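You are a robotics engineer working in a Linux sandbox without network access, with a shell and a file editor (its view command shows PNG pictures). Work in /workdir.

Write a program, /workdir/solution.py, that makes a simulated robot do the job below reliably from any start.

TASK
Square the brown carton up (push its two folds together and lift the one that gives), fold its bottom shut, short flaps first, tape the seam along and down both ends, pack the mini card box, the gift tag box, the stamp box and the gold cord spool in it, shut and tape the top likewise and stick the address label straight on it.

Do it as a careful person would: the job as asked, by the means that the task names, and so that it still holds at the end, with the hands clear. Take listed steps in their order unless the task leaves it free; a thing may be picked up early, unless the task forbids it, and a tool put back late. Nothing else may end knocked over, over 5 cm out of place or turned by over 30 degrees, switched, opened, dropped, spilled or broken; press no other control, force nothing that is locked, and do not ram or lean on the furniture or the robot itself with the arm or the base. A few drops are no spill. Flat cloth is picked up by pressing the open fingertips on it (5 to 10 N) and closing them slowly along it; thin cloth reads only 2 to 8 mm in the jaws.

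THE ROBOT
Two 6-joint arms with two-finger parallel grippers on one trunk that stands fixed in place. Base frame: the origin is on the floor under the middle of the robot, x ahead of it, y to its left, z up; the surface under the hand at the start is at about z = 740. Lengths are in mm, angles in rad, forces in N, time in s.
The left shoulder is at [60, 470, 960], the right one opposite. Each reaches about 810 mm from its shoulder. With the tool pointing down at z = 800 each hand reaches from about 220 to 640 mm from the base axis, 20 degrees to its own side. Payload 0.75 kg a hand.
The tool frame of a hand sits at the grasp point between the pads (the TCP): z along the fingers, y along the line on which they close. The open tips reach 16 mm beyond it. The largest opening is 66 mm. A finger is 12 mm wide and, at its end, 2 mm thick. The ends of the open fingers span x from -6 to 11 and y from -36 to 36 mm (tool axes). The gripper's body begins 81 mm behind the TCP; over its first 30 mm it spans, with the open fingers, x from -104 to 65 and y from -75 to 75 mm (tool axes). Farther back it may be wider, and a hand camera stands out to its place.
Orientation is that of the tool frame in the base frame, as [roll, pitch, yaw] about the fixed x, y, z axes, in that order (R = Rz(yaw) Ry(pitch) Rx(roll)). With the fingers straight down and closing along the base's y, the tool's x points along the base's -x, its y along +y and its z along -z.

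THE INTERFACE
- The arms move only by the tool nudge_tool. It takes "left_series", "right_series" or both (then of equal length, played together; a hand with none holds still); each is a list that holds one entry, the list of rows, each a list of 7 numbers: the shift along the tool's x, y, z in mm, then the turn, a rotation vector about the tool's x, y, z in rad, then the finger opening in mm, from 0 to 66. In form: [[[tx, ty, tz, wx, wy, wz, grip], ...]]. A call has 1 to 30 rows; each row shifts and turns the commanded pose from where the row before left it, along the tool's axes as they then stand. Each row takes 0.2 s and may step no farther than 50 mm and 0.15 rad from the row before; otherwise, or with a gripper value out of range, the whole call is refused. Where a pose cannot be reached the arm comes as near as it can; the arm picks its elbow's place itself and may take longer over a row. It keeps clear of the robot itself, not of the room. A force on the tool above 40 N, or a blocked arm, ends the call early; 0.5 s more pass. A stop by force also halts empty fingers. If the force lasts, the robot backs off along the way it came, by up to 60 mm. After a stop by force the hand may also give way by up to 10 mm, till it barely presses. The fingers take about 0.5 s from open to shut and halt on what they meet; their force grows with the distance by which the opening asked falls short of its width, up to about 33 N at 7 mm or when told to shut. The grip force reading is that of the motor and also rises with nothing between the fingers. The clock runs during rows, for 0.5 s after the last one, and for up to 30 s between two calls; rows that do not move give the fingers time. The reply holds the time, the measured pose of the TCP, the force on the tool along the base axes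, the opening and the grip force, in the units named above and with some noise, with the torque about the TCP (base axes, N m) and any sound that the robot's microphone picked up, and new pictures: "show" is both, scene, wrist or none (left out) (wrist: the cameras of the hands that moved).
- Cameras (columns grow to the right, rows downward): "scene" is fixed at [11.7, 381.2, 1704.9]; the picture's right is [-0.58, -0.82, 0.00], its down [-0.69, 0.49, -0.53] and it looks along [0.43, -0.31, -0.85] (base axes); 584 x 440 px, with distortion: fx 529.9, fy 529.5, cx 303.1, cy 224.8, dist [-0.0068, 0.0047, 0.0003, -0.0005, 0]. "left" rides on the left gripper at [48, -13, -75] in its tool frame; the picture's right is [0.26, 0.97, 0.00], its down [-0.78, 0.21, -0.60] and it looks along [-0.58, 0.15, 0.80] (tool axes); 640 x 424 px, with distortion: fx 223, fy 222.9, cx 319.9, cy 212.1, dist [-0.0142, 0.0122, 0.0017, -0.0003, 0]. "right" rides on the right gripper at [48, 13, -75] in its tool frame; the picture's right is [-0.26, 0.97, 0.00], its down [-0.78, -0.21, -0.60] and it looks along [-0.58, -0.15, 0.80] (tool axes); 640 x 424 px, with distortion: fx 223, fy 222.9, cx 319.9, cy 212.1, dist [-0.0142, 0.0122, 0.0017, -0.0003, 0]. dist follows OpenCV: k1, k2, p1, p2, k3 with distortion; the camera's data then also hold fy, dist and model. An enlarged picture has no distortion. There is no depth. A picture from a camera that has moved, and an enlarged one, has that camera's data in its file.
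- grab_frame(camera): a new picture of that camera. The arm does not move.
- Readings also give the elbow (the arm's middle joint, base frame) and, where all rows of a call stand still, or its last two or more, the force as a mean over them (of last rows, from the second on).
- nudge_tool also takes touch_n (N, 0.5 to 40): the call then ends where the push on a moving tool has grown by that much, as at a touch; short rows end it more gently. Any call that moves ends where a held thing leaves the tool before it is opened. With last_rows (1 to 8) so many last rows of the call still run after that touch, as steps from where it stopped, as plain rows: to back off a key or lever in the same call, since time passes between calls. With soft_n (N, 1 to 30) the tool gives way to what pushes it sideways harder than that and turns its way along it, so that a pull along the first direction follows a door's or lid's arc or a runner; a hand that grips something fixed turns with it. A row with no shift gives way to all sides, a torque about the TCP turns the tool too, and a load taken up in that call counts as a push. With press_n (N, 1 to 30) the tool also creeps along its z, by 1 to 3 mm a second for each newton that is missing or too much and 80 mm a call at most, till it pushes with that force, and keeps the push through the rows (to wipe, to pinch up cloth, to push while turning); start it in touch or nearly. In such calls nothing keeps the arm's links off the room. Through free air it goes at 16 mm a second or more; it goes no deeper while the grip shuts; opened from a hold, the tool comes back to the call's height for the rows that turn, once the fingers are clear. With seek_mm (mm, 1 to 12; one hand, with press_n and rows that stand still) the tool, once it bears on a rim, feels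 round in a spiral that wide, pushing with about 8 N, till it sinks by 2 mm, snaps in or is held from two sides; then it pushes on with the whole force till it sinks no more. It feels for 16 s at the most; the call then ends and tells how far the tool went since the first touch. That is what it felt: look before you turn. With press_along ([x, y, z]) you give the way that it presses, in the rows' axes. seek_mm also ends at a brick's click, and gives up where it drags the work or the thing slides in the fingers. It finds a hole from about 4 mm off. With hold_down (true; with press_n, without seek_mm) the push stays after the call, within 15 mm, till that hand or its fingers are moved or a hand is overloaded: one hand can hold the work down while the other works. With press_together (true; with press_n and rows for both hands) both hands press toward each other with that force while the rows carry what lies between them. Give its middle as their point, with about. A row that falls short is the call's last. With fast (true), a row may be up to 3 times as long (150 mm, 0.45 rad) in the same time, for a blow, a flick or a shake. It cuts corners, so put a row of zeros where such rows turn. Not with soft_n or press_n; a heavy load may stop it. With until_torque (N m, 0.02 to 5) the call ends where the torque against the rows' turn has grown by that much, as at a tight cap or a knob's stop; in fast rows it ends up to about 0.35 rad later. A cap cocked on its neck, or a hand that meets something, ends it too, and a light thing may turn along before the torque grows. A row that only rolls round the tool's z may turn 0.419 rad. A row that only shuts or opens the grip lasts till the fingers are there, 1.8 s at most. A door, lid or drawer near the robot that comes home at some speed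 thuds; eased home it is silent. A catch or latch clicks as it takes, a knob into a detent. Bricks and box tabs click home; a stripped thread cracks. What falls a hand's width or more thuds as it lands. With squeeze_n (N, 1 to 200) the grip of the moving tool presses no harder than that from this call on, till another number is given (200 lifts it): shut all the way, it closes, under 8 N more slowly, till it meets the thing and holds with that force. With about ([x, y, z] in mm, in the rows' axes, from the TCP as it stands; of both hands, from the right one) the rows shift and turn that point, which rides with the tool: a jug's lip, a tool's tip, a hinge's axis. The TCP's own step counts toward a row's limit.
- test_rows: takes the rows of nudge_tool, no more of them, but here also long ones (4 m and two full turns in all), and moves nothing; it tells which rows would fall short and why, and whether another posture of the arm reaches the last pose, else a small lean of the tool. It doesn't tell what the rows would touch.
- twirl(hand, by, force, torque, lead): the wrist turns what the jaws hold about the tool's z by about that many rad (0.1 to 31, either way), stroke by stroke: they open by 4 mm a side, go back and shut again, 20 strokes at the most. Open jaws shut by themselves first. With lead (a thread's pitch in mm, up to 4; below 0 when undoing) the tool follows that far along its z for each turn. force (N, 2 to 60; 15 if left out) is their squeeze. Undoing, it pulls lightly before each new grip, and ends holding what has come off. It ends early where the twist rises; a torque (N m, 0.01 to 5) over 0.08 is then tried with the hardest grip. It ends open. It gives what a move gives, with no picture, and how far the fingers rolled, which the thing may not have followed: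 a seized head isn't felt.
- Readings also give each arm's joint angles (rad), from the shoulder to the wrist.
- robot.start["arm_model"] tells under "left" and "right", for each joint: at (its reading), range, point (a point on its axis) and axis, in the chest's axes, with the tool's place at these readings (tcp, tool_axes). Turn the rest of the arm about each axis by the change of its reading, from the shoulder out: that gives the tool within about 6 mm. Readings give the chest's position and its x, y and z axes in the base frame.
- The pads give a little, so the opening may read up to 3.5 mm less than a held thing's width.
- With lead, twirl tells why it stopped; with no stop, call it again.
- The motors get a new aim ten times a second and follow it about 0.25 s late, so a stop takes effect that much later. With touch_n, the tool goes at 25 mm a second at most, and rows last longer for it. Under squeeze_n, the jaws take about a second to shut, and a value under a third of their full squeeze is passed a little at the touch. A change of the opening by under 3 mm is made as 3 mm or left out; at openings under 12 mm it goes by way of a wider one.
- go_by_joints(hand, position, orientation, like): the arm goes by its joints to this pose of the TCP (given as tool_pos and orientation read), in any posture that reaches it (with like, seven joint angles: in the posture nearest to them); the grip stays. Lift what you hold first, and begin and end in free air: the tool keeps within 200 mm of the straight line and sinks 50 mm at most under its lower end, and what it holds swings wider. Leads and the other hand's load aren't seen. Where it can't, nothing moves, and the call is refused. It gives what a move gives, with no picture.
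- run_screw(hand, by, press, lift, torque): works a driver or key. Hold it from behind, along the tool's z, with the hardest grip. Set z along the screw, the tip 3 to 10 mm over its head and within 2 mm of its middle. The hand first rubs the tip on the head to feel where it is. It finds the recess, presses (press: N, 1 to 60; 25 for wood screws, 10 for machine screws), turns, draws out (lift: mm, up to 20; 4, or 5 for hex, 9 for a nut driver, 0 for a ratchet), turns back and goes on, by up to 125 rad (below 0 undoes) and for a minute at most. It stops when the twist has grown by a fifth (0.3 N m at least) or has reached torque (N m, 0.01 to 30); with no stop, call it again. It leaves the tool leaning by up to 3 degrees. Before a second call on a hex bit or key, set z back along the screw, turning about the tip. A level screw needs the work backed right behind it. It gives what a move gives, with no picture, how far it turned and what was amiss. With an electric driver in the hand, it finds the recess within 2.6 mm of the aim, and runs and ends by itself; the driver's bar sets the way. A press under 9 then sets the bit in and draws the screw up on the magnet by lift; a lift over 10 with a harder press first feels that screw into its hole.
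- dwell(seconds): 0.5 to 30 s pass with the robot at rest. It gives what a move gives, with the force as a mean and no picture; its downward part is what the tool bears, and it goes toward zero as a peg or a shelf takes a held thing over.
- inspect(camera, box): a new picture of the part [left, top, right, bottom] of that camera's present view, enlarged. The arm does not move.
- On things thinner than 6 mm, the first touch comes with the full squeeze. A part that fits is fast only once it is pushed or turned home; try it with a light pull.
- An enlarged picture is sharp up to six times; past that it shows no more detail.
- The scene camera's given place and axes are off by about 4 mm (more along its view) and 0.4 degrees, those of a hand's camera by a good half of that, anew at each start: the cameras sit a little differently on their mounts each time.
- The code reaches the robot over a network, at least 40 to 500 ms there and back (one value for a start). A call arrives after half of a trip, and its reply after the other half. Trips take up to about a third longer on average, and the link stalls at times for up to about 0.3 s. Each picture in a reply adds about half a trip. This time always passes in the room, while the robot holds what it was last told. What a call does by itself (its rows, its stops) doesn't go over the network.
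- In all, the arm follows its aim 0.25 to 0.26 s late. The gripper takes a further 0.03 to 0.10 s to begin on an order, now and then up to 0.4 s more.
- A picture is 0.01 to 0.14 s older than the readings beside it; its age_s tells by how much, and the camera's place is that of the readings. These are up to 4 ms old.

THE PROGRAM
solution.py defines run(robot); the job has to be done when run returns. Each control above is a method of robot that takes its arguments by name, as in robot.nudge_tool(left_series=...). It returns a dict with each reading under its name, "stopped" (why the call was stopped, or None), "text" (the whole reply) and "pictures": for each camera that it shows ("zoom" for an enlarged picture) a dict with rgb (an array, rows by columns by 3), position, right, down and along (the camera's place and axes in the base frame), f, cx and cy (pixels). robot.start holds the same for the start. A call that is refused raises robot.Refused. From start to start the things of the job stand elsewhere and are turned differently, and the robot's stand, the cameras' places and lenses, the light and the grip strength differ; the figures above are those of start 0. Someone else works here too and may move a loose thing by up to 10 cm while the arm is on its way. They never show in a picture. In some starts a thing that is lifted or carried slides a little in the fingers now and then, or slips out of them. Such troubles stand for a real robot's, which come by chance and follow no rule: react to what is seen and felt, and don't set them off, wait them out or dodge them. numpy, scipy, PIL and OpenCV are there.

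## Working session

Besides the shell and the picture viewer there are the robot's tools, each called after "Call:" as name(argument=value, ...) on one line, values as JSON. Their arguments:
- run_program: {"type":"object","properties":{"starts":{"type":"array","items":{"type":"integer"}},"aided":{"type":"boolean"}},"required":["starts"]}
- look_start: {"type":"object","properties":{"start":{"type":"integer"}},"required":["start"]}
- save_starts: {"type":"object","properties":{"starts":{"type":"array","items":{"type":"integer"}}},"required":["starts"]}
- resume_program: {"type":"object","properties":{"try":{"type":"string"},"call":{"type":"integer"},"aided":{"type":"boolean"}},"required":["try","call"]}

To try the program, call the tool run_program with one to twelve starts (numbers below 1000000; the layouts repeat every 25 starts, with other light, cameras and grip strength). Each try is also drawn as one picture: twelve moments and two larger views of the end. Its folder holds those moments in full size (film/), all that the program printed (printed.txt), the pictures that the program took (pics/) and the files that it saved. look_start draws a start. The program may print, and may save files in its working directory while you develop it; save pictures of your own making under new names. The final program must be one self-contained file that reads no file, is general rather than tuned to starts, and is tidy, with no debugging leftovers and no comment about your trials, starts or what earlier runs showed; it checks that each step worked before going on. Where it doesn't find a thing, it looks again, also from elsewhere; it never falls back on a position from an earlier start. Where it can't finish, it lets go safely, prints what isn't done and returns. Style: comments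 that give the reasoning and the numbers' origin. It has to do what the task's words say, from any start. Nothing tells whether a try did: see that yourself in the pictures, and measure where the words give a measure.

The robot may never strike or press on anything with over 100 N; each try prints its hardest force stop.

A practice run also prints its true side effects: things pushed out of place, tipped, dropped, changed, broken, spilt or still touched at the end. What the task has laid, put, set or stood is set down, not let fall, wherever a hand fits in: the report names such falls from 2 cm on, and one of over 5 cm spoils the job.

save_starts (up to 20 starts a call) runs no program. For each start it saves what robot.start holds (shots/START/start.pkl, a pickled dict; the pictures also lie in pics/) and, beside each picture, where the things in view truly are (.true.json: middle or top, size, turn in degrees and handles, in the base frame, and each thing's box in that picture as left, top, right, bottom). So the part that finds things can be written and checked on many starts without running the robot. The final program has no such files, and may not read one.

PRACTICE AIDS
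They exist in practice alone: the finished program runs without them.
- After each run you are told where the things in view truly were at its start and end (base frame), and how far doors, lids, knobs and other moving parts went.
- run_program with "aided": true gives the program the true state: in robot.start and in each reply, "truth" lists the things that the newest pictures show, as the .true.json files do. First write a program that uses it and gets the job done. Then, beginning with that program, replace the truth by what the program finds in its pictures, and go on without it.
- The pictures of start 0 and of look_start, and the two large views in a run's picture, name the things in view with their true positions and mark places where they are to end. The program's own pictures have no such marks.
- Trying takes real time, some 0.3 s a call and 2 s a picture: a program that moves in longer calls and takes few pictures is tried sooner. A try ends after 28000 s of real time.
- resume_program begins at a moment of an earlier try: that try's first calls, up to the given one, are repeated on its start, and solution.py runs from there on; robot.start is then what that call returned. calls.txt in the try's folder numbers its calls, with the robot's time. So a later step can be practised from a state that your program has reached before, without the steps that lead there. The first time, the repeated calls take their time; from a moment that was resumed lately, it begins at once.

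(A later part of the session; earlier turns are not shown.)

```bash
cd /workdir && sed -n 1,520p src/h_job.py
```

```text
# ---------------------------------------------------------------------------
# The job.
# ---------------------------------------------------------------------------
TRIES = 5                       # of each step
HOLD_DOWN = 20.0                # N on the carton, so that the push on one flap (5 to 6 N, 195 mm up) neither slides nor tips it
SPRING_BACK = 0.585             # a flap that is let go keeps this share of the angle at which it was held
CREASED = SPRING_BACK * 90      # degrees to which a flap springs back from shut
CARRY = 15.0                    # mm by which the empty carton is lifted when it is moved; dragged, the open tube would shear
EMPTY = 12.0                    # the jaws hold neither the gun's handle (21 mm) nor any of the goods if they are nearer than this
GUN_MASS, GUN_ON_NOSE = 0.45, 0.25      # kg that the hand bears, in the air and while the gun's nose rests on the table
PUSH_REACH = 62.0               # mm from a flap's fold to the fingertips that push it
# Opening the carton: skew, distance of the fingertip from the fold that stays down, and elevation of the fingers
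# (degrees, mm, degrees). The walls spring back by a third, so they are pushed on to 138 degrees.
SWEEP = np.array([[0, 148, 55], [10, 147, 53], [20, 146, 50], [35, 143, 44], [50, 140, 38], [65, 138, 33], [80, 138, 30],
                  [92, 136, 30], [104, 134, 30], [116, 132, 30], [127, 130, 30], [138, 128, 30]], float)


def flap_torque(wall, degrees):
    """N mm that a flap's fold takes when it is slowly bent by this much from its rest."""
    return (42.0, 58.0)[wall % 2] * np.sign(degrees) * min(abs(degrees), 100) ** 0.5


def pinning(C, R, y=-128.5, z=BOARD + 1.5):
    """The shut fingertips on the near edge of the flat carton, whose floor frame is C."""
    return tip_pose(at(C, [22, y, z]), R)


def lifting(C, choice, pressed=False):
    """Tool poses that take the lower finger of the open hand under the right fold, and on through the sweep."""
    place, steep, bearing, side = choice
    poses = []
    for skew, r, elevation in SWEEP:
        elevation = (elevation + steep * max(0, 1 - skew / 50)) * DEG
        z = C[:3, :3] @ (np.cos(elevation) * level(np.pi - bearing * DEG) - np.sin(elevation) * Z)
        r = r if pressed else max(r, 166 - skew / 8)
        point = [LONG / 2, place, 0 if pressed else 3] + ry(-skew * DEG) @ [r, 0, -BOARD * np.sin(skew * DEG)]
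        poses.append(tip_pose(at(C, point), axes(z, y=side * Z)) @ pose([0, side * OPEN / 2, 0]))
    return poses


def pinching(frame, pitch, slant, side):
    """Tool pose for the label in this frame: the pads dip toward its free end, and the fingers come in at a slant (degrees)."""
    return frame @ turn_about(PINCH, pitch * DEG * Y) @ tip_pose(PINCH, axes(level(slant * DEG), y=side * Z))


def label_place(S, slant):
    """The label's frame on the right long flap, along the seam; it points the way that has the hand come from the right."""
    return S @ pose([0, -LABEL[1] / 2, 0], rz(np.pi * (slant < 0))) @ pose(-LABEL[0] / 2 * X)


def laying(S, pitch, slant, side):
    """Tool poses that bring the label's free end down and then go round it. They end 16 mm up, with the label curving
    down to the flap in an arc, and 4 mm of slack."""
    p, free = pitch * DEG, LABEL[0] - PINCH[0]
    flat = free - 16 * (p - np.sin(p)) / (1 - np.cos(p)) - 4
    arc = np.linspace([free, p + 0.75 * DROOP * np.cos(p)], [np.hypot(flat, 16), np.arctan2(16, flat)], 4)
    return [pinching(label_place(S, slant) @ pose([free - r * np.cos(a), 0, r * np.sin(a) + up]), pitch, slant, side)
            for (r, a), up in zip([arc[0], *arc], (30, 0, 0, 0, 0))]


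def dabbing(L, R, spots):
    return [tip_pose(at(L, [*spot, 0]), R) for spot in spots]


# What a hand holds: the hand's arm, the thing's name, its frames on the way up from its place, and the jaws' opening there.
Held = namedtuple("Held", "arm name way opening")


class Job:
    def __init__(self, robot):
        self.rig = Rig(robot)
        self.carton = self.last_seen = None     # the carton as it should be now, and as it was at the last look
        self.places = {}                        # frames of the other things
        self.things = {"table": [box(HERE, [-300, -1500, TABLE - 200], [1500, 1500, TABLE])],
                       "stand": [box(HERE, [-300, -640, 0], [186, 640, 844])] + [box(pose(y * Y), [0, -98, 0], [158, 98, 945]) for y in (-470, 470)]}
        self.goods = list(GOODS)                # those that are not packed yet
        self.held = self.grip = None            # grip is the tool's pose in the held thing's frame
        self.label_plan, self.label_laid, self.done = None, False, False

    # -- Getting about ------------------------------------------------------

    def scene(self, carton=None, without=(), more=(), other=None, stubs=()):
        """What an arm has to keep clear of; other is (hand, pose or None) for the other arm."""
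        carton = carton or self.carton
        boxes = [b for name, some in self.things.items() if name not in without for b in some] + list(more)
        if carton is not None and "carton" not in without:
            boxes += carton.boxes(stubs)
        if other is not None:
            arm = self.rig.arms[other[0]]
            other = arm_balls(arm, arm.aim_q if other[1] is None else arm.solve(other[1]))
        return Obstacles(boxes, other)

    def pick(self, hand, options, path, scenes, what, width=0.0):
        cost, choice = choose(self.rig.arms[hand], options, path, scenes, width)
        if choice is None:
            raise Trouble("the %s hand has no room to %s" % (hand, what))
        NOTE("pick", what, hand, cost, choice)
        if cost > 3: WHY(self.rig.arms[hand], path(choice), scenes, width)
        return choice

    def travel(self, rest=0, **poses):
        """Bring the hands to these poses by free ways: both at once, unless they would meet."""
        rig = self.rig
        goals = {h: rig.arms[h].solve(T) for h, T in poses.items()}
        if len(goals) == 2:
            joints = rig.rows_of(rest, **{h: route(rig.arms[h], q, self.scene()) for h, q in goals.items()})
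            (a, radii_a, _), (b, radii_b, _) = (arm_balls(rig.arms[h], joints[h]) for h in HANDS)
            apart = np.array([(cdist(p, q) - radii_a[:, None] - radii_b).min() for p, q in zip(a, b)])
            if apart.min() > min(40, apart[0] - 1, apart[-1] - 1):
                return self.ran(rig.play(joints))
        for h, q in goals.items():
            way = route(rig.arms[h], q, self.scene(other=(HANDS[h == "left"], None)))
            self.ran(rig.play(rig.rows_of(rest, **{h: way})))

    def ran(self, through):
        if not through:
            raise Trouble("an arm met something that it should not have")

    def move(self, **how):
        self.ran(self.rig.move(**how))

    def approach(self, **poses):
        """Travel to just behind these poses, make sure that the carton is still there, then go in along the fingers."""
        self.travel(rest=1, **{h: T @ pose(-55 * Z) for h, T in poses.items()})
        self.confirm()
        self.move(speed=100, rest=1, **poses)

    def spot(self, wanted, cartons):
        """The place near the wanted one where cartons(place), the states on the way there, keep clear of the other things."""
        others = self.scene(without=("table", "stand", "carton"))
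        places = [np.array(wanted) + (x, y) for x in (-20, 0, 20) for y in range(-60, 81, 10)]
        return min(places, key=lambda place: np.linalg.norm((place - wanted) / [25, 40]) + max(
            0.0, 22 - min(others.distance(c.outline()).min() for c in cartons(place))) / 3)

    # -- Looking ------------------------------------------------------------

    def vantage(self, hand, target, bearing, elevation=46, distance=410):
        """Tool pose whose camera sees the target from about this bearing and elevation (degrees), beside the fingers."""
        arm = self.rig.arms[hand]

        def viewing(choice):
            b, e, roll = np.array(choice) * DEG
            return [gaze(arm, target + distance * (np.cos(e) * level(b) + np.sin(e) * Z), target, -17 * DEG, roll)]

        options = [((b / 25) ** 2 + (e / 12) ** 2 + (roll / 50) ** 2, (bearing + b, elevation + e, roll))
                   for b in range(-40, 41, 10) for e in (-10, 0, 10) for roll in range(-60, 61, 20)]
        return viewing(self.pick(hand, options, viewing, self.scene(), "look", OPEN))[0]

    def look_from(self, **poses):
        """Travel to these poses and open the fingers, which then hide less."""
        self.travel(**poses)
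        self.rig.fingers(rows=3, **dict.fromkeys(poses, OPEN))

    def sights(self, cameras, points, around=0.0):
        """Pictures that show these points and the table around them."""
        points = np.vstack([points + around * level(a) for a in np.arange(4) * np.pi / 2])
        return [Sight(self.rig.look(name, points), self.rig.arms.values()) for name in cameras]

    def screens(self, *without):
        """What may hide a thing from a camera."""
        boxes = [b for name in self.places if name not in without + ("tray",) for b in self.things.get(name, [])]
        return boxes + (self.carton.boxes() if self.carton and "carton" not in without else [])

    def corners(self, *names):
        return box_corners([b for name in names for b in placed(self.places[name], THINGS[name].bulk)])

    def locate(self, hand, names, reaches=(30, 150, 320, 320)):
        """Look for things where they were last seen; then ever farther around, and from other sides."""
        names = list(names)
        for reach, bearing in zip(reaches, (165, 165, 115, 215)):
            points = self.corners(*names)
            self.look_from(**{hand: self.vantage(hand, points.mean(0), bearing * self.rig.arms[hand].chain.side, 62, min(300 + reach, 480))})
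            sights = self.sights((hand, "scene"), points, reach - 20)
            for name in list(names):
                T, thing = self.places[name], THINGS[name]
                T = find(sights, thing, pose([*T[:2, 3], TABLE + thing.height], rz(heading(T[:3, 0]))), self.screens(*names), reach)
                if T is not None:
                    self.places[name], self.things[name] = T, placed(T, thing.bulk)
                    names.remove(name)
            if not names:
                return
        raise Trouble("the cameras do not find the " + " or the ".join(names))

    def unmoved(self, name, sights):
        """The exact frame of a thing that a hand is about to touch. Someone may have moved it since the last look."""
        thing, T = (self.carton.thing(), pose(self.carton.T[:3, 3])) if name == "carton" else (THINGS[name], self.places[name])
        F, share, _ = match(sights, thing._replace(turns=(-12, 0, 12)), T, self.screens(name), 110, 12.0 if name == "carton" else 6.0)
        NOTE("unmoved", name, share, np.round(F[:3, 3] - T[:3, 3]), gap(F, T)[1] / DEG)
        if share < GONE or gap(F, T) @ np.array([1, 80]) > 15:
            raise Trouble("the %s has moved" % name)
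        return F

    def confirm(self):
        self.unmoved("carton", self.sights(HANDS, self.carton.outline()))

    def seek_carton(self, reach=140):
        """Search for the carton in what the cameras show now. Tells whether it was found."""
        sights = self.sights(CAMERAS, self.carton.outline(), reach)
        likely = list(dict.fromkeys([self.carton, self.last_seen or self.carton]))
        for guesses in (likely, likely + [mishap for carton in likely for mishap in carton.mishaps()]):
            carton, _, share = search_carton(sights, guesses, self.screens("carton"), reach)
            NOTE("seek", share)
            if share > FOUND + 0.08 * (guesses is likely):
                self.carton = self.last_seen = carton
                return True
        return False

    def see_carton(self, right=-112):
        """The free hands go up and out to their sides and look at the carton from there. Returns what they see."""
        hands = [h for h in HANDS if not (self.held and self.held.arm.name == h)]
        for round_ in (0, 0, 35, -25):
            target = self.carton.middle() + 35 * self.carton.T[:3, 2]
            self.look_from(**{h: self.vantage(h, target, 112 + round_ if h == "left" else right - round_) for h in hands})
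            sights = self.sights(CAMERAS, self.carton.outline())
            carton, _, share = fit_carton(sights, self.carton, self.screens("carton"))
            NOTE("fit", _, share)
            if share > FOUND:
                self.carton = self.last_seen = carton
                return sights
            self.seek_carton()
        raise Trouble("the cameras do not find the carton")

    def survey(self):
        """Calibrate, and find everything: the flat carton in the middle, and the supplies on each arm's side of it."""
        rig, self.places = self.rig, {}
        leaflet, views, tracks = calibrate(rig)
        self.things["leaflet"] = [leaflet]
        self.carton = lying_carton(pose([450, 50, TABLE], rz(-np.pi / 2)), FLAT)
        for bearing, elevation, distance, reach in ((125, 55, 500, 200), (155, 45, 380, 20), (90, 50, 400, 20)):
            self.look_from(**{h: self.vantage(h, self.carton.middle(), bearing * arm.chain.side, elevation, distance) for h, arm in rig.arms.items()})
            sights = self.sights(CAMERAS, self.carton.outline(), reach)
            carton, _, share = search_carton(sights, [self.carton], [], reach)
            if share < FOUND:
                raise Trouble("the cameras do not find the carton")
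            self.carton = lying_carton(carton.floor(), FLAT)
            tracks = np.vstack([tracks, carton_tracks(sights, self.carton) + [len(tracks), len(views), 0, 0, 0, 0]])
            views += [sight.view for sight in sights]
        adjust(rig, views, tracks)
        for hand, names in (("left", ["tray"]), ("right", ["tape gun", "label feeder"])):
            self.places.update(dict.fromkeys(names, pose([470, 340 * rig.arms[hand].chain.side, TABLE])))
            self.locate(hand, names, [300] * 4)
        self.places.update(dict.fromkeys(GOODS, self.places["tray"]))
        self.locate("left", GOODS, (140, 220, 320, 320))
        # What stands behind the feeder and the gun is no part of the job; the hands just stay high there.
        corner = [self.corners("label feeder")[:, 0].max() + 15, self.corners("tape gun")[:, 1].min() - 15, TABLE]
        self.things["rest"] = [box(pose(corner), [0, 0, 0], [400, -400, 110])]
        self.see_carton()

    # -- Squaring -----------------------------------------------------------

    def plan_square(self, C):
        """Cost, rotation of the left hand and choice for the right one, for opening the carton at this place."""
        rig = self.rig
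        scenes = [self.scene(lying_carton(C, max(FLAT, skew * DEG))) for skew in SWEEP[:, 0]]
        cost, R = choose(rig.left, stances(C[:3, :3] @ [0, 1, -1], 30, closing=Z, step=5), lambda R: [pinning(C, R, -141, 0)] + [pinning(C, R)] * (len(scenes) - 1), scenes, 0.0)
< truncated lines 257-278 >
...).min()]
            x, y, bearing = F[0, 3], F[1, 3], heading(F[:3, 0]) / DEG
            off = np.r_[(x - 485) / 35, (bearing + 86) / 25, max(0, y + x / 2 - bearing - 490) / 25, np.maximum([20, 25, 15, 20] - spare, 0) / 9]
            return off @ off + np.maximum(np.minimum(room[0], 12) - room, 0).sum() + (F is not C) * (0.7 + gap(F, C) @ np.array([0.003, 0.5]))

        places = [C] + [pose([x, C[1, 3] + y, TABLE], rz(a * DEG)) for x in range(440, 516, 15) for y in range(-64, 65, 8) for a in range(-102, -73, 4)]
        best, goal = np.inf, C
        for rough, F in sorted(((rate(F), F) for F in places), key=lambda pair: pair[0])[:40]:
            cost = rough + self.plan_square(F)[0] if rough + 0.8 < best else np.inf
            if cost < best:
                best, goal = cost, F
        NOTE("room", np.round(C[:2, 3]), heading(C[:3, 0]) / DEG, rate(C), "->", np.round(goal[:2, 3]), heading(goal[:3, 0]) / DEG, rate(goal), best)
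        if goal is C:
            return
        frames = [blend(C, goal, s) for s in np.linspace(0, 1, 4)]
        cartons = [lying_carton(F, self.carton.skew) for F in frames]
        scenes = [self.scene(c) for c in cartons]

        def touching(hand, R, up=0.0):
            return [tip_pose(at(F, [-50 if hand == "left" else 170, -65, 3 * BOARD + up]), R) for F in frames]

        # The pads grip only if the fingers lean about the line on which they close.
        options = [(cost, axes(z, y=side * np.cross(z, Z) + 1e-3 * Y)) for cost, z in leans(-Z, 30) for side in (1, -1)]
        _, choices = choose_both(rig.arms, {h: (options, lambda R, h=h: touching(h, R, 3)) for h in HANDS}, scenes, 0.0)
        if choices is None:
            raise Trouble("the hands have no room to slide the carton")
        NOTE("slide", _, *choices.items())
        rig.left.grip = rig.right.grip = 0
        self.approach(**{h: touching(h, R, 10)[0] for h, R in choices.items()})
        paths = {h: [rig.arms[h].pressing(T, -8 * Z + 2.5 * k * unit(poses[-1][:3, 3] - poses[0][:3, 3] + 1e-3)) for T, k in zip(poses, (0, 1, 1, 1))]
                 for h, R in choices.items() for poses in [touching(h, R)]}
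        self.move(speed=40, rest=1, **{h: p[0] for h, p in paths.items()})
        self.move(speed=60, rest=1, **{h: p[1:] for h, p in paths.items()})
        self.carton = cartons[-1]
        self.move(speed=80, **{h: touching(h, R, 50)[-1] for h, R in choices.items()})
        self.see_carton()

    def square_up(self):
        """Push the right fold toward the left one and up. The left hand holds the lower layer, which else lifts along."""
        if self.carton.skew < 8 * DEG:
            self.make_room()
        rig, C = self.rig, self.carton.floor()
        way = C[:3, :3]
        cost, R, choice = self.plan_square(C)
        if choice is None:
            raise Trouble("the hands have no room to open the carton")
        NOTE("square", cost, R, choice)
        arc = lifting(C, choice, pressed=True)

        def outside(out, heights):
            return {"left": pinning(C, R, -123 - out, heights[0]), "right": shifted(arc[0], way @ [1.2 * out, 0, heights[1]])}

        def reached(out, heights, speed):
            self.move(speed=speed, rest=2, **outside(out, heights))
            return heights + np.array([arm.now[2, 3] - arm.aim[2, 3] for arm in rig.arms.values()])

        rig.left.grip, rig.right.grip = 0, OPEN
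        self.travel(rest=1, **outside(24, (55, 75)))
        self.confirm()
        # The lowest flap juts out 4 mm from under the others, and the fold stands 5 mm off the table. A pad that
        # touches the table sticks, so the tips feel where it is, and then skim in: one over that ledge, one under the fold.
        reached(19, (12, 10), 80)
        floor = reached(19, (-6, -3), 25)
        skim = floor + (4.5, 2.5)
        reached(19, skim, 20)
        aimed = 2 * skim - reached(14, skim, 20)
        NOTE("floor", floor, aimed - skim)
        self.move(left=outside(0, aimed)["left"], speed=20, rest=1)
        self.move(left=rig.left.pressing(outside(0, floor + BOARD)["left"], -13 * Z), speed=20, rest=1)
        NOTE("down", at(inv(C), at(rig.left.now, TIP * Z)) - floor[0] * Z)
        self.move(right=outside(0, aimed)["right"], speed=25, rest=1)
        NOTE("under", at(inv(C), at(rig.right.now, [0, -choice[3] * OPEN / 2, TIP])) - floor[1] * Z, rig.right.force)
        self.move(right=arc[1:3], speed=40, rest=1)
        self.move(right=arc[3:], speed=80, rest=20)
        self.move(right=arc[-2:4:-1], speed=100)
        self.carton = lying_carton(C, 90 * DEG)
        here = rig.left.now
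        self.move(left=shifted(here, way @ [0, -2, 6]), right=arc[5] @ pose(-30 * Z), speed=60, rest=2)
        self.move(left=[shifted(here, way @ d) for d in ([0, -22, 12], [0, -40, 60])], speed=60)
        self.see_carton()

    # -- Turning the carton -------------------------------------------------

    def facing(self, pair, *cartons):
        """Which of the two walls of a pair each hand works on: the one that looks toward its shoulder."""
        toward = sum(c.wall(pair)[:3, 0] @ Y for c in cartons or [self.carton])
        return {"left": pair + 2 * (toward < 0), "right": pair + 2 * (toward >= 0)}

    def roll(self):
        """Lay the carton that stands with its shut end up on its far side, so that the open end looks toward the robot.

        Only the pads have friction, so each open hand straddles an edge and presses one pad's end on a wall, near the
        corner that is to rise. That makes a free pivot: the lifted carton tips by its own weight, till it hangs beyond
        the angle at which its lowest edge passes under the pivot. That edge is set down, and the carton rolled over it.
        """
        rig, carton = self.rig, self.carton
        up, rising = -Z, -np.sign(carton.T[0, 1]) * Y
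        corners = at(inv(carton.T), box_corners(carton.boxes()))
        edge = corners[np.argmin(corners @ (up + rising))]
        pivot = rising * (SHORT / 2 - 17) + up * 26
        hang = 64 * DEG
        axis, spin = np.cross(rising, up), wrap(2 * heading(carton.T[:3, 0]) - np.pi) / -2

        def lying(place):
            return [carton.but(T=pose([*place, 0], rz(spin) @ carton.T[:3, :3] @ rot(axis * np.pi / 2))).on_table()]

        last, = lying(self.spot((505, -10), lying))
        landing = [last.but(T=last.T @ turn_about(edge, axis * (a - np.pi / 2))) for a in np.linspace(hang - 6 * DEG, np.pi / 2, 4)]
        hanging = at(landing[0].T, pivot) - 0.3 * (at(last.T, pivot) - at(landing[0].T, pivot))
        cartons = [carton]
        for s in np.linspace(0, 1, 7)[1:]:
            R = rz(s * s * spin) @ carton.T[:3, :3] @ rot(axis * s * hang)
            way = (1 - s * s) * at(carton.T, pivot) + s * s * hanging
            cartons.append(carton.but(T=pose(way - R @ pivot, R)).on_table(14 * (s > 0.6)))
        cartons += landing
        walls, scenes = self.facing(0, *cartons), [self.scene(c) for c in cartons]
        turns = [np.arctan2(c.T[2, :3] @ rising, c.T[2, :3] @ up) for c in cartons]

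        def holding(hand, choice, off=0.0):
            round_, tilt, slant, side = choice
            poses = []
            for c, turn in zip(cartons, turns):
                n = c.wall(walls[hand])[:3, 0]
                point = at(c.T, pivot)
                point = point + n * (n @ (c.wall(walls[hand])[:3, 3] - point) + BOARD / 2 + off)
                free = c.T[:3, :3] @ rot(-axis * (round_ * DEG + turn - np.clip(1.2 * (turn - 22 * DEG), 0, 50 * DEG))) @ up
                across = np.sin(tilt * DEG) * free - np.cos(tilt * DEG) * n
                z = rot(across * slant * DEG) @ (-np.cos(tilt * DEG) * free - np.sin(tilt * DEG) * n)
                poses.append(tip_pose(point + across * OPEN / 2, axes(z, y=side * across)))
            return poses

        options = [(((a - 25) / 60) ** 2 + (slant / 25) ** 2 + abs(tilt - 42) / 20, (a, tilt, slant, side))
                   for a in range(-15, 66, 10) for tilt in (42, 50) for slant in (-30, -15, 0, 15, 30) for side in (1, -1)]
        choices = {h: self.pick(h, options, lambda c: holding(h, c, 3), scenes, "take hold of the carton", OPEN) for h in HANDS}
        rig.left.grip = rig.right.grip = OPEN
        self.approach(**{h: holding(h, c, 8)[0] for h, c in choices.items()})
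        rig.settle(*HANDS, tries=1)
        paths = {h: [rig.arms[h].pressing(T, -7 * c.wall(walls[h])[:3, 0], [0, -choice[-1] * OPEN / 2, TIP])
                     for T, c in zip(holding(h, choice), cartons)] for h, choice in choices.items()}
        self.move(speed=30, rest=1, **{h: p[0] for h, p in paths.items()})
        self.move(speed=80, rest=1, **{h: p[1:] for h, p in paths.items()})
        self.carton = last
        away = {h: holding(h, c, 10)[-1] for h, c in choices.items()}
        self.move(speed=60, **{h: [T, T @ pose(-40 * Z)] for h, T in away.items()})
        self.see_carton()

    def steer(self, cartons, walls):
        """Take the carton by the flap of one of these walls, with the hand that is best placed, through these states."""
        rig = self.rig
        plans = [(*self.plan({h: self.pinch(wall, (0, 20, -20, 40, -40, 60, -60), cartons)}, cartons, [wall]), h) for h in HANDS for wall in walls]
        _, paths, hand = min(plans, key=lambda plan: plan[0])
        if paths is None:
            raise Trouble("the hands have no room to take the carton by a flap")
        poses = paths[hand]
        rig.arms[hand].grip = 36
        self.approach(**{hand: poses[0]})
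        rig.settle(hand, tries=1)
        rig.fingers(squeeze=18, rows=6, **{hand: 0})
        self.move(speed=90, rest=1, **{hand: poses[1:]})
        self.carton = cartons[-1]
        rig.fingers(**{hand: 36})
        self.move(speed=80, **{hand: poses[-1] @ pose(-55 * Z)})
        self.see_carton()

    def stand_up(self):
        """Raise the lying carton by its upper flap, so that this end comes on top. Its lowest edge would wedge on the
        table as it passes under the hand, so it is lifted clear by then."""
        carton = self.carton
        axis, spin = unit(np.cross(carton.T[:3, 2], Z)), wrap(2 * heading(carton.T[:3, 0]) - np.pi) / -2

        def raising(place):
            cartons = [carton.but(T=pose(carton.T[:3, 3] + s * np.r_[place - carton.T[:2, 3], 0], rz(s * spin) @ rot(axis * s * np.pi / 2) @ carton.T[:3, :3]))
                       .on_table(np.interp(s, [0.2, 0.45], [0, CARRY])) for s in np.linspace(0, 1, 10)]
            return cartons + [cartons[-1].on_table(2)]

        self.steer(raising(self.spot((435, carton.T[1, 3]), lambda place: raising(place)[3::3])), [1 if carton.T[2, 1] > 0 else 3])

    def swing(self, wanted, bearing, slack=1.0):
        """Turn and shift the standing carton by one of its long flaps, till its length lies along the bearing (degrees).
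        With goods in it, it is too heavy for the flap and stays on the table."""
        T = self.carton.T
        spin, lift = wrap(2 * (bearing * DEG - heading(T[:3, 0]))) / 2, CARRY if len(self.goods) == len(GOODS) else 3

        def swinging(place):
            return [self.carton.but(T=pose(T[:3, 3] + s * np.r_[place - T[:2, 3], 0] + up * Z, rz(s * spin) @ T[:3, :3]))
                    for s, up in zip([0, 0.02, 0.25, 0.5, 0.75, 1, 1], [0, lift, lift, lift, lift, lift, 2])]

        place = self.spot(wanted, lambda place: swinging(place)[2::2])
        NOTE("swing", place)
        # A tube that the table's friction holds askew springs back when it is lifted.
        if np.linalg.norm(place - T[:2, 3]) > 18 * slack or abs(spin) > 6 * DEG * slack or abs(self.carton.skew - np.pi / 2) > 10 * DEG:
            self.steer(swinging(place), (1, 3))

    # -- Flaps --------------------------------------------------------------

    def pinch(self, wall, asides, cartons):
        """Options and path for holding a flap between the pads while the carton passes through these states."""
        def path(choice):
            aside, slant, side = choice
            return [c.flap(wall) @ pose([0, aside, FLAP - 10], axes(rx(slant * DEG) @ -Z, y=side * X)) for c in cartons]

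        return [(((aside - asides[0]) / 50) ** 2 + (slant / 45) ** 2, (aside, slant, side))
                for aside in asides for slant in range(-50, 51, 10) for side in (1, -1)], path

    def push(self, wall, asides, cartons):
        """Options and path for keeping the shut fingertips on a flap while it goes through these states."""
        angles = np.array([c.folds[0, wall] for c in cartons]) / DEG
        inward, W = np.sign(angles[-1] - angles[0]), cartons[0].wall(wall)[:3, :3]

        def path(choice):
            R, rise, aside = choice
            return [tip_pose(at(c.flap(wall), [inward * (BOARD / 2 + 2 + 8 * (a == angles[0])), aside, PUSH_REACH]),
                             rot(-W[:, 1] * rise * DEG * (a - angles[0]) / (angles[-1] - angles[0])) @ R) for c, a in zip(cartons, angles)]

        # A finger's sides spread by 21 degrees, so it must lean more than that from the flap to touch with its tip.
        lean = -15 if inward < 0 else 38 - angles[0] / (2 if angles[0] < 0 else 3)
        return [(cost + abs(rise) / 100 + k / 3, (R, rise, aside)) for cost, R in stances(W @ [-np.tan(lean * DEG), -asides[0] / 80, -1], 30, step=15)
                for rise in ((0, -20) if inward < 0 else (0, 20, 35)) for k, aside in enumerate(asides)], path

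    def bear(self, wall, asides, cartons):
        """As push, for holding the carton fast through a short flap. The pads grip only if the fingers close along the
        fold; they lean out over the end of the carton, so that the long flaps can shut past the hand."""
        W = cartons[0].wall(wall)[:3, :3]

        def path(choice):
            R, aside = choice
            return [tip_pose(at(c.flap(wall), [BOARD / 2 + 2 + 8 * (c is cartons[0]), aside, 46]), R) for c in cartons]

        return [(cost + k / 3, (R, aside)) for cost, R in stances(W @ [-0.9, 0, -1], 10, closing=W[:, 1], step=5)
                if abs(R[:, 1] @ cartons[-1].flap(wall)[:3, 0]) < 0.07 for k, aside in enumerate(asides)], path

    def plan(self, tasks, cartons, walls):
        """Cost and tool poses for the tasks (options and path) of one or both hands on the flaps of these walls."""
        arms, scenes = self.rig.arms, [self.scene(c, stubs=walls) for c in cartons[:1] + cartons]
        whole = {h: (options, lambda choice, path=path: [path(choice)[0] @ pose(-55 * Z)] + path(choice)) for h, (options, path) in tasks.items()}
        if len(tasks) == 2:
            cost, choices = choose_both(arms, whole, scenes, 15.0)
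        else:
            (hand, task), = whole.items()
            other = arms[HANDS[hand == "left"]]
            cost, choice = choose(arms[hand], *task, [scene.beside(arm_balls(other, other.q)) for scene in scenes], 15.0)
            choices = choice and {hand: choice}
        NOTE("plan", walls, cost, *(choices or {}).items())
```

```bash
cd /workdir && sed -n 254,280p src/h_job.py; echo ......; sed -n 520,800p src/h_job.py
```

```text
        rig = self.rig
        scenes = [self.scene(lying_carton(C, max(FLAT, skew * DEG))) for skew in SWEEP[:, 0]]
        cost, R = choose(rig.left, stances(C[:3, :3] @ [0, 1, -1], 30, closing=Z, step=5), lambda R: [pinning(C, R, -141, 0)] + [pinning(C, R)] * (len(scenes) - 1), scenes, 0.0)
        if R is None:
            return np.inf, None, None
        # Lifted farther from the held edge than this, the carton would tip over that edge.
        options = [((place + 105) / 25 + (steep / 20) ** 2 + (bearing / 40) ** 2, (place, steep, bearing, side))
                   for place in (-105, -92, -80) for steep in (0, 7, 14, 20) for bearing in range(-30, 51, 10) for side in (1, -1)]
        holder = arm_balls(rig.left, rig.left.solve(pinning(C, R)), 0.0)
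        more, choice = choose(rig.right, options, lambda c: lifting(C, c), [scene.beside(holder) for scene in scenes], OPEN)
        return cost + more, R, choice

    def make_room(self):
        """Slide the flat carton to where the left hand can come at its near edge and the right one under its fold."""
        rig, C = self.rig, self.carton.floor()
        outline, hand = at(inv(C), self.carton.outline()), hand_balls(OPEN, -1)
        fingers = at(lifting(HERE, (-105, 7, 0, 1))[0], hand[:, :3])
        tray, gun = (Obstacles(self.things[name]) for name in ("tray", "tape gun"))
        opened = Obstacles(lying_carton(HERE, SWEEP[-1, 0] * DEG).boxes())
        goods = box_corners([b for name in GOODS for b in self.things[name]])

        def rate(F):
            # Opened beyond square, the left wall leans out over the goods; beside the gun a finger has to fit in.
            room = np.array([[thing.distance(at(blend(C, F, s), outline)).min() for thing in (tray, gun)] for s in (0, 0.3, 0.6, 1)])
            spare = np.r_[room[-1], opened.distance(at(inv(F), goods)).min(), (gun.distance(at(F, fingers)) - hand[:, 3]).min()]
            x, y, bearing = F[0, 3], F[1, 3], heading(F[:3, 0]) / DEG
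            off = np.r_[(x - 485) / 35, (bearing + 86) / 25, max(0, y + x / 2 - bearing - 490) / 25, np.maximum([20, 25, 15, 20] - spare, 0) / 9]
......
        NOTE("plan", walls, cost, *(choices or {}).items())
        return cost, choices and {h: tasks[h][1](choice) for h, choice in choices.items()}

    def bend(self, *alternatives, bearing=()):
        """Bend flaps by the best of the alternatives, and return the hands' paths. An alternative has, for one or both
        hands, the method (pinch or push), the wall, the angles (degrees) and the places along the flap.

        The fingertips slide freely, and of two flaps that are pushed against each other the first to yield would take
        all the way. So one hand pinches its flap, or is named in `bearing` and holds the carton down through its flap.
        """
        rig, carton, plans = self.rig, self.carton, []
        for moves in alternatives:
            walls = [wall for _, wall, _, _ in moves.values()]
            cartons = [carton.but(folds=dict(zip(walls, step))) for step in np.transpose([angles for _, _, angles, _ in moves.values()]) * DEG]
            tasks = {h: method(wall, asides, cartons) for h, (method, wall, _, asides) in moves.items()}
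            plans.append((*self.plan(tasks, cartons, walls), moves, cartons))
        _, paths, moves, cartons = min(plans, key=lambda plan: plan[0])
        if paths is None:
            raise Trouble("the hands have no room to fold the flaps")
        forces, pinching = {}, [h for h in moves if moves[h][0] == self.pinch]
        for h, (_, wall, angles, _) in moves.items():
            forces[h] = np.array([0 * Z if a == angles[0] else -HOLD_DOWN * Z if h in bearing and a == angles[-1] else
                                  -flap_torque(wall, a - carton.folds[0, wall] / DEG) / PUSH_REACH * c.flap(wall)[:3, 0]
                                  for a, c in zip(angles, cartons)])
            rig.arms[h].grip = 36 if h in pinching else 0
        self.approach(**{h: p[0] for h, p in paths.items()})
        for h in pinching:
            forces[h] = -forces[HANDS[h == "left"]] * [1, 1, 0]
            rig.settle(h, tries=1)
            rig.fingers(squeeze=30, rows=6, **{h: 0})
        self.move(speed=45, rest=20, **{h: [rig.arms[h].pressing(*pair) for pair in zip(p, forces[h])][1:] for h, p in paths.items()})
        self.carton = cartons[-1]
        return paths

    def let_go(self, paths, walls):
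        """Let bent flaps spring back, which they do by about four tenths."""
        self.move(speed=70, **{h: [p[-3], shifted(p[-3] @ pose(-25 * Z), 45 * Z)] for h, p in paths.items()})
        self.carton = self.carton.but(folds={wall: SPRING_BACK * self.carton.folds[0, wall] for wall in walls})
        self.see_carton()

    def face_robot(self, slack):
        """Stand the carton across in front of the robot; to be packed, nearer to the goods."""
        self.swing((395, 50) if self.carton.taped[1] else (400, 0), -90, slack)

    def flare(self):
        """Bend the long flaps outward, out of the hand's way: the near one between the pads, the far one from inside."""
        self.face_robot(1)
        near = 3 if self.carton.T[0, 1] > 0 else 1
        rest = self.carton.folds[0] / DEG
        pulled, pushed = np.linspace(rest[near], -48, 5), np.r_[rest[4 - near] + 10, np.linspace(rest[4 - near], -48, 5)[1:]]
        paths = self.bend(*({a: (self.pinch, near, pulled, [0, 20, -20]), b: (self.push, 4 - near, pushed, [0, 20, -20])} for a, b in (HANDS, HANDS[::-1])))
        self.move(speed=70, **{h: p[-3] for h, p in paths.items()})
        self.rig.fingers(**dict.fromkeys(HANDS, 20))
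        self.let_go(paths, (1, 3))

    def plan_short(self, hand, held, first, second):
        """Cost, the holder's pose, the other hand's poses at these angles, and the lever of its second push."""
        carton, holder, wall = self.carton, HANDS[hand == "left"], self.facing(0)[hand]
        W, corner = carton.wall(wall)[:3, :3], 1 if held == (wall + 1) % 4 else -1
        cost, hold = self.plan({holder: self.pinch(held, [corner * a for a in (70, 55, 40)], [carton])}, [carton], [held])
        if hold is None:
            return np.inf, None, None, None
        # The open tube gives way by 10 degrees, till the flap comes down between the long walls and squares it.
        giving = carton.skew - corner * 10 * DEG * (carton.folds[1, 1] < 1)
        skews = np.r_[np.interp(first, [0, 15, 60, 100], [carton.skew, giving, giving, np.pi / 2]), [np.pi / 2] * len(second)]
        cartons = [carton.sheared(skew, held).but(folds={wall: a * DEG}) for skew, a in zip(skews, first + second)]
        scenes = [self.scene(c, more=[box(c.flap(i), [-10, -LONG / 2, 30], [10, LONG / 2, FLAP + 8]) for i in (1, 3)],
                             other=(holder, hold[holder][0])) for c in cartons]

        def pushing(choice):
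            lean, twist, aside, reach = choice
            poses = []
            for c, (y, z) in zip(cartons, [(64, 68)] * len(first) + [(aside, reach)] * len(second)):
                along = W @ [-np.tan(np.interp(c.folds[0, wall] / DEG, [0, 149], [32, 0]) * DEG), corner * np.tan(lean * DEG), -1]
                poses.append(tip_pose(at(c.flap(wall), [BOARD / 2 + 2, corner * y, z]), axes(along, y=rz(twist * DEG) @ W[:, 0])))
            return poses

        options = [(abs(lean - 15) / 30 + (50 - aside) / 30 + (58 - reach) / 12, (lean, twist + half, aside, reach)) for lean in range(5, 31, 5)
                   for twist in range(-45, 46, 15) for half in (0, 180) for aside in (50, 42, 34) for reach in (58, 52, 46)]
        more, choice = choose(self.rig.arms[hand], options, pushing, scenes, 0.0)
        more -= 5 * W[:, 0] @ carton.wall(held)[:3, 0]      # at a narrow corner the flap would jam on the held one
        NOTE("short", hand, held, cost, more, choice)
        return (cost + more, hold[holder][0], pushing(choice), choice[-1]) if choice else (np.inf, None, None, None)

    def fold_short(self, hand, deep):
        """Crease a short flap. The carton slides or shears more easily than a flap bends, so the other hand holds a long
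        flap, and the first push is slow and near their common corner. A deep second one, nearer to the fold, where the
        hand has room, takes the flap on down into the carton, so that it stays level when let go."""
        self.face_robot(2.2)
        rig, carton = self.rig, self.carton
        holder, wall = HANDS[hand == "left"], self.facing(0)[hand]
        rest = carton.folds[0, wall] / DEG
        first, second = [-14, 15, 35, 60, 80, 100], [42, 65, 90, 110, 125, 138, 151] if deep else [42]
        _, hold, poses, reach = min((self.plan_short(hand, held, first, second) for held in (1, 3)), key=lambda plan: plan[0])
        if poses is None:
            raise Trouble("the hands have no room to fold a short flap")
        rig.arms[holder].grip, rig.arms[hand].grip = 36, 0
        self.approach(**{holder: hold, hand: poses[0]})
        rig.settle(*HANDS, tries=1)
        rig.fingers(squeeze=20, rows=6, **{holder: 0})
        torques = np.r_[np.interp(first - rest, [0, 15, 135], [0, 250, 500]) / 68, np.interp(second, [max(55, rest), 110, 149], [0, 430, 530]) / reach]
        forces = [-force * carton.flap(wall, a * DEG)[:3, 0] for a, force in zip(first + second, torques)]
        pushes = [rig.arms[hand].pressing(T, force) for T, force in zip(poses, forces)]
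        holds = [rig.arms[holder].pressing(hold, -force * [1, 1, 0]) for force in forces]
        self.move(speed=10, **{hand: pushes[1:4], holder: holds[1:4]})
        self.move(speed=30, rest=5, **{hand: pushes[4:6], holder: holds[4:6]})
        self.move(speed=80, **{hand: [poses[4], poses[3], poses[2], poses[6]], holder: hold})
        if deep:
            self.move(speed=45, rest=25, **{hand: pushes[7:], holder: holds[7:]})
            self.move(speed=80, **{hand: [poses[-3], poses[-5], poses[-6]], holder: hold})
        self.carton = carton.but(folds={wall: SPRING_BACK * max(first + second) * DEG})
        self.move(speed=80, rest=1, **{hand: rig.arms[hand].aim @ pose(-80 * Z)})
        rig.fingers(**{holder: 36})
        self.move(speed=80, **{holder: hold @ pose(-55 * Z)})
        self.see_carton()

    def crease_long(self):
        """Fold both long flaps down and let them go. First the seam is turned so that the right hand can tape it."""
        self.swing((420, -10), -35)
        rig, walls, S, packed = self.rig, self.facing(1), self.seam_frame(), self.carton.taped[1]

        def folding(hand, wait=0):
            first = min(CREASED, self.carton.folds[0, walls[hand]] / DEG) - 8
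            return self.push, walls[hand], [first] * (1 + wait) + [a for a in (-12, 8, 25, 45, 65, 80, 91) if a > first + 10], [0, -20, 20]

        closing = folding("right", wait=2 * packed)
        count = len(closing[2])
        if packed:
            # The flap over the pile could not be creased, so the left hand holds it till the first long flap lies on it.
            wall = 0 if self.carton.wall(0)[:3, 0] @ S[:3, 0] < 0 else 2
            first = self.carton.folds[0, wall] / DEG - 8
            sense = np.sign(self.carton.wall(wall)[:3, 1] @ S[:3, 1])
            holding = self.bear, wall, [first, (first + ON_GOODS) / 2] + [ON_GOODS] * (count - 2), [30 * sense, 24 * sense]
        else:
            holding = self.pinch, walls["left"], [self.carton.folds[0, walls["left"]] / DEG] * count, [0, -20, 20]
        paths = self.bend({"left": holding, "right": closing}, bearing=HANDS)
        if packed:
            self.carton = self.carton.but(folds={wall: np.pi / 2})
        else:
            rig.fingers(left=24)
        self.move(left=[rig.left.now @ pose(-15 * Z), rig.left.now @ pose(-110 * Z)], speed=80)
        self.let_go(paths | self.bend({"left": folding("left")}), (1, 3))

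    def hold_shut(self):
        """Press both creased long flaps down with the left hand, a fingertip on each, clear of where the tape begins."""
        rig, left, S = self.rig, self.rig.left, self.seam_frame()
        R = min((axes(S[:3, :3] @ [np.sin(40 * DEG), 0, -np.cos(40 * DEG)], y=s * S[:3, 1]) for s in (1, -1)),
                key=lambda R: abs(left.solve(pose(S[:3, 3], R))[5]))
        rest = min(CREASED, self.carton.folds[0, [1, 3]].min() / DEG)
        reach = 60.0    # from the folds; the jaws close as these spots near each other, so that the pads need not slide
        for angle in (rest - 12, rest + 8, (rest + 98) / 2, 90):
            T = tip_pose(at(S, [-40, 0, reach * np.cos(angle * DEG)]), R)
            left.grip = min(OPEN, SHORT + BOARD - 2 * reach * np.sin(angle * DEG))
            if angle < rest:
                self.travel(rest=1, left=shifted(T, 40 * Z))
                self.confirm()
                self.move(left=T, speed=80, rest=1)
                rig.settle("left")
            else:
                self.move(left=left.pressing(T, -2 * flap_torque(1, angle - rest) / reach * Z - 5 * (angle == 90) * Z), speed=40, rest=1)
        shut = dict.fromkeys(range(4), np.pi / 2)
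        carton, _, share = fit_carton(self.sights(CAMERAS, self.carton.outline()), self.carton.but(folds=shut), self.screens("carton"))
        NOTE("shut", at(inv(S) @ left.now, TIP * Z), share)
        if share < FOUND or left.now[2, 3] > T[2, 3] + 9:
            raise Trouble("the long flaps do not shut")
        self.carton = self.last_seen = carton.but(folds=shut)

    # -- Taking up and putting back -----------------------------------------

    def grasp(self, arm, name, grip, poses, squeeze):
        """Grip a thing at the first of these tool poses, which lead on up from its place."""
        rig = self.rig
        for T, speed in ((poses[0] @ pose(-30 * Z), 150), (poses[0], 60)):
            self.move(speed=speed, rest=1, **{arm.name: T})
            rig.settle(arm.name)
        self.held, self.grip = Held(arm, name, [T @ inv(grip) for T in poses], arm.grip), grip
        del self.things[name]
        rig.fingers(squeeze=squeeze, rows=6, **{arm.name: 0})
        self.feel()

    def feel(self):
        if self.held.arm.width < EMPTY:
            raise Trouble("the %s is not in the hand" % self.held.name)

    def carry(self, balls):
        self.held.arm.carried = np.c_[at(inv(self.grip), balls[:, :3]), balls[:, 3:]]

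    def forget_held(self):
        """Till the next look, the thing is taken to lie in its old place."""
        arm, name, *_ = self.held
        self.held = arm.load = arm.carried = None
        if name in self.places:
            self.things[name] = placed(self.places[name], THINGS[name].bulk)

    def put_back(self):
        """Set the held thing down in its place, by the way that it came."""
        arm, _, way, opening = self.held
        poses = [F @ self.grip for F in way]
        self.travel(**{arm.name: poses[-1]})
        self.move(speed=80, spin=0.4, **{arm.name: poses[-2]})
        arm.load = arm.load and (GUN_ON_NOSE, arm.load[1])
        self.move(speed=80, spin=0.4, rest=1, **{arm.name: poses[-3::-1]})
        self.forget_held()
        self.rig.fingers(**{arm.name: opening})
        self.move(speed=100, **{arm.name: poses[0] @ pose(-90 * Z)})

    # -- Tape ---------------------------------------------------------------

    def plan_gun(self):
        """The grip, and tool poses from the lying gun to the gun upright in the air; it is tipped up over its nose."""
        G = self.places["tape gun"]
        nose = at(G, [5, -8, -GUN_HEIGHT])

        def raising(choice, shares=(0.33, 0.65)):
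            tilt, lean, elevation, veer = choice
            upright = rotvec(gun_pose(Z, elevation, rz(veer * DEG) @ -G[:3, 0])[:3, :3] @ G[:3, :3].T)
            poses = [turn_about(nose, upright * s) @ G @ gun_grip(tilt) for s in (*shares, 1)]
            return [G @ turn_about([0, 31, -10], lean * DEG * X) @ gun_grip(tilt)] + poses[:-1] + [shifted(poses[-1], [-20, 0, 110])]

        options = [(abs(tilt) / 15 + lean / 5 + abs(elevation - 45) / 40 + abs(veer + 15) / 50, (tilt, lean, elevation, veer))
                   for tilt in (0, -5, -10) for lean in range(2, 15) for elevation in (45, 60) for veer in (0, -15, -30)]
        choice = self.pick("right", options, raising, self.scene(without=["tape gun"]), "take up the tape gun", 22.0)
        return gun_grip(choice[0]), raising(choice, np.linspace(0.02 * choice[1], 0.65, 10))

    def bend_wrist(self, flipped):
        """High above the table, let the right wrist go over to its other posture."""
        arm = self.rig.right
        if arm.flipped != flipped:
            T = pose([400, -380, 1080], axes([0.2, 0.5, -0.8], y=Y if flipped else -Y))
            self.travel(right=T)
            q = arm.chain.inverse(T @ pose(R=rz(np.pi)), flip=flipped)
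            self.ran(any(self.rig.jump("right", q) and np.abs(arm.q - q).max() < 0.15 for _ in range(3)))

    def take_gun(self):
        arm = self.rig.right
        arm.grip = 44
        self.bend_wrist(True)
        self.travel(rest=2, right=self.plan_gun()[1][0] @ pose(-90 * Z))
        self.places["tape gun"] = self.unmoved("tape gun", self.sights(["right"], self.corners("tape gun")))
        grip, poses = self.plan_gun()
        self.travel(right=poses[0] @ pose(-90 * Z))
        self.grasp(arm, "tape gun", grip, poses, 200)
        middle = at(inv(grip), GUN_MIDDLE)
        arm.load = (GUN_ON_NOSE, middle)
        self.move(right=poses[1:-1], speed=80, spin=0.4, rest=1)
        arm.load = (GUN_MASS, middle)
        self.carry(gun_balls())
        self.move(right=poses[-1], speed=80, spin=0.4, rest=1)
        self.feel()

    def see_held_gun(self):
        """Measure how the gun sits in the hand."""
        arm, gun = self.rig.right, THINGS["tape gun"]
        self.feel()

        def slipped(x):
            return arm.now @ inv(self.grip) @ moved(pose(GUN_HELD), x) @ pose(-GUN_HELD)

        bulk = placed(arm.now @ inv(self.grip), gun.bulk)
        sights = self.sights(CAMERAS, box_corners(bulk[:5]))
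        x, _, share = fit(sights, lambda x: placed(slipped(x), gun.solids), [8, 3, 4, 1.5, 4, 4], self.carton.boxes())
        NOTE("held gun", share, np.round(x, 1))
        if share < FOUND:
            raise Trouble("the tape gun has slipped in the hand")
        self.grip = inv(slipped(x)) @ arm.now

    def seam_frame(self):
        """Frame on the middle of the shut end, with x along the seam and away from the robot."""
        T = self.carton.T
        return pose(T[:3, 3] + (WALL_HALF[1] + BOARD) * Z, axes(Z, x=T[:3, 0] * np.sign(T[0, 0])))

    def gun_aim(self, S, along, up, elevation, push_along=0.0, push_up=0.0):
        """The aim that has the roller's middle at this place of the seam frame, pushing with this force."""
        G = gun_pose(at(S, [along, 0, up]), elevation, -S[:3, 0])
        force = S[:3, :3] @ [push_along, 0, push_up]
        # Beyond 0.4 N m the handle prises the jaws apart, and the gun turns in them by 25 degrees for each N m.
        held = at(G, GUN_HELD)
        torque = G[:3, 2] @ (np.cross(G[:3, 3] - held, -force) + np.cross(at(G, GUN_MIDDLE) - held, -4.4 * Z)) / 1000
        T = G @ turn_about(GUN_HELD, -np.sign(torque) * max(0.0, abs(torque) - 0.4) * 25 * DEG * Z) @ self.grip
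        return self.rig.right.pressing(T, force, at(inv(T), G[:3, 3]))
```

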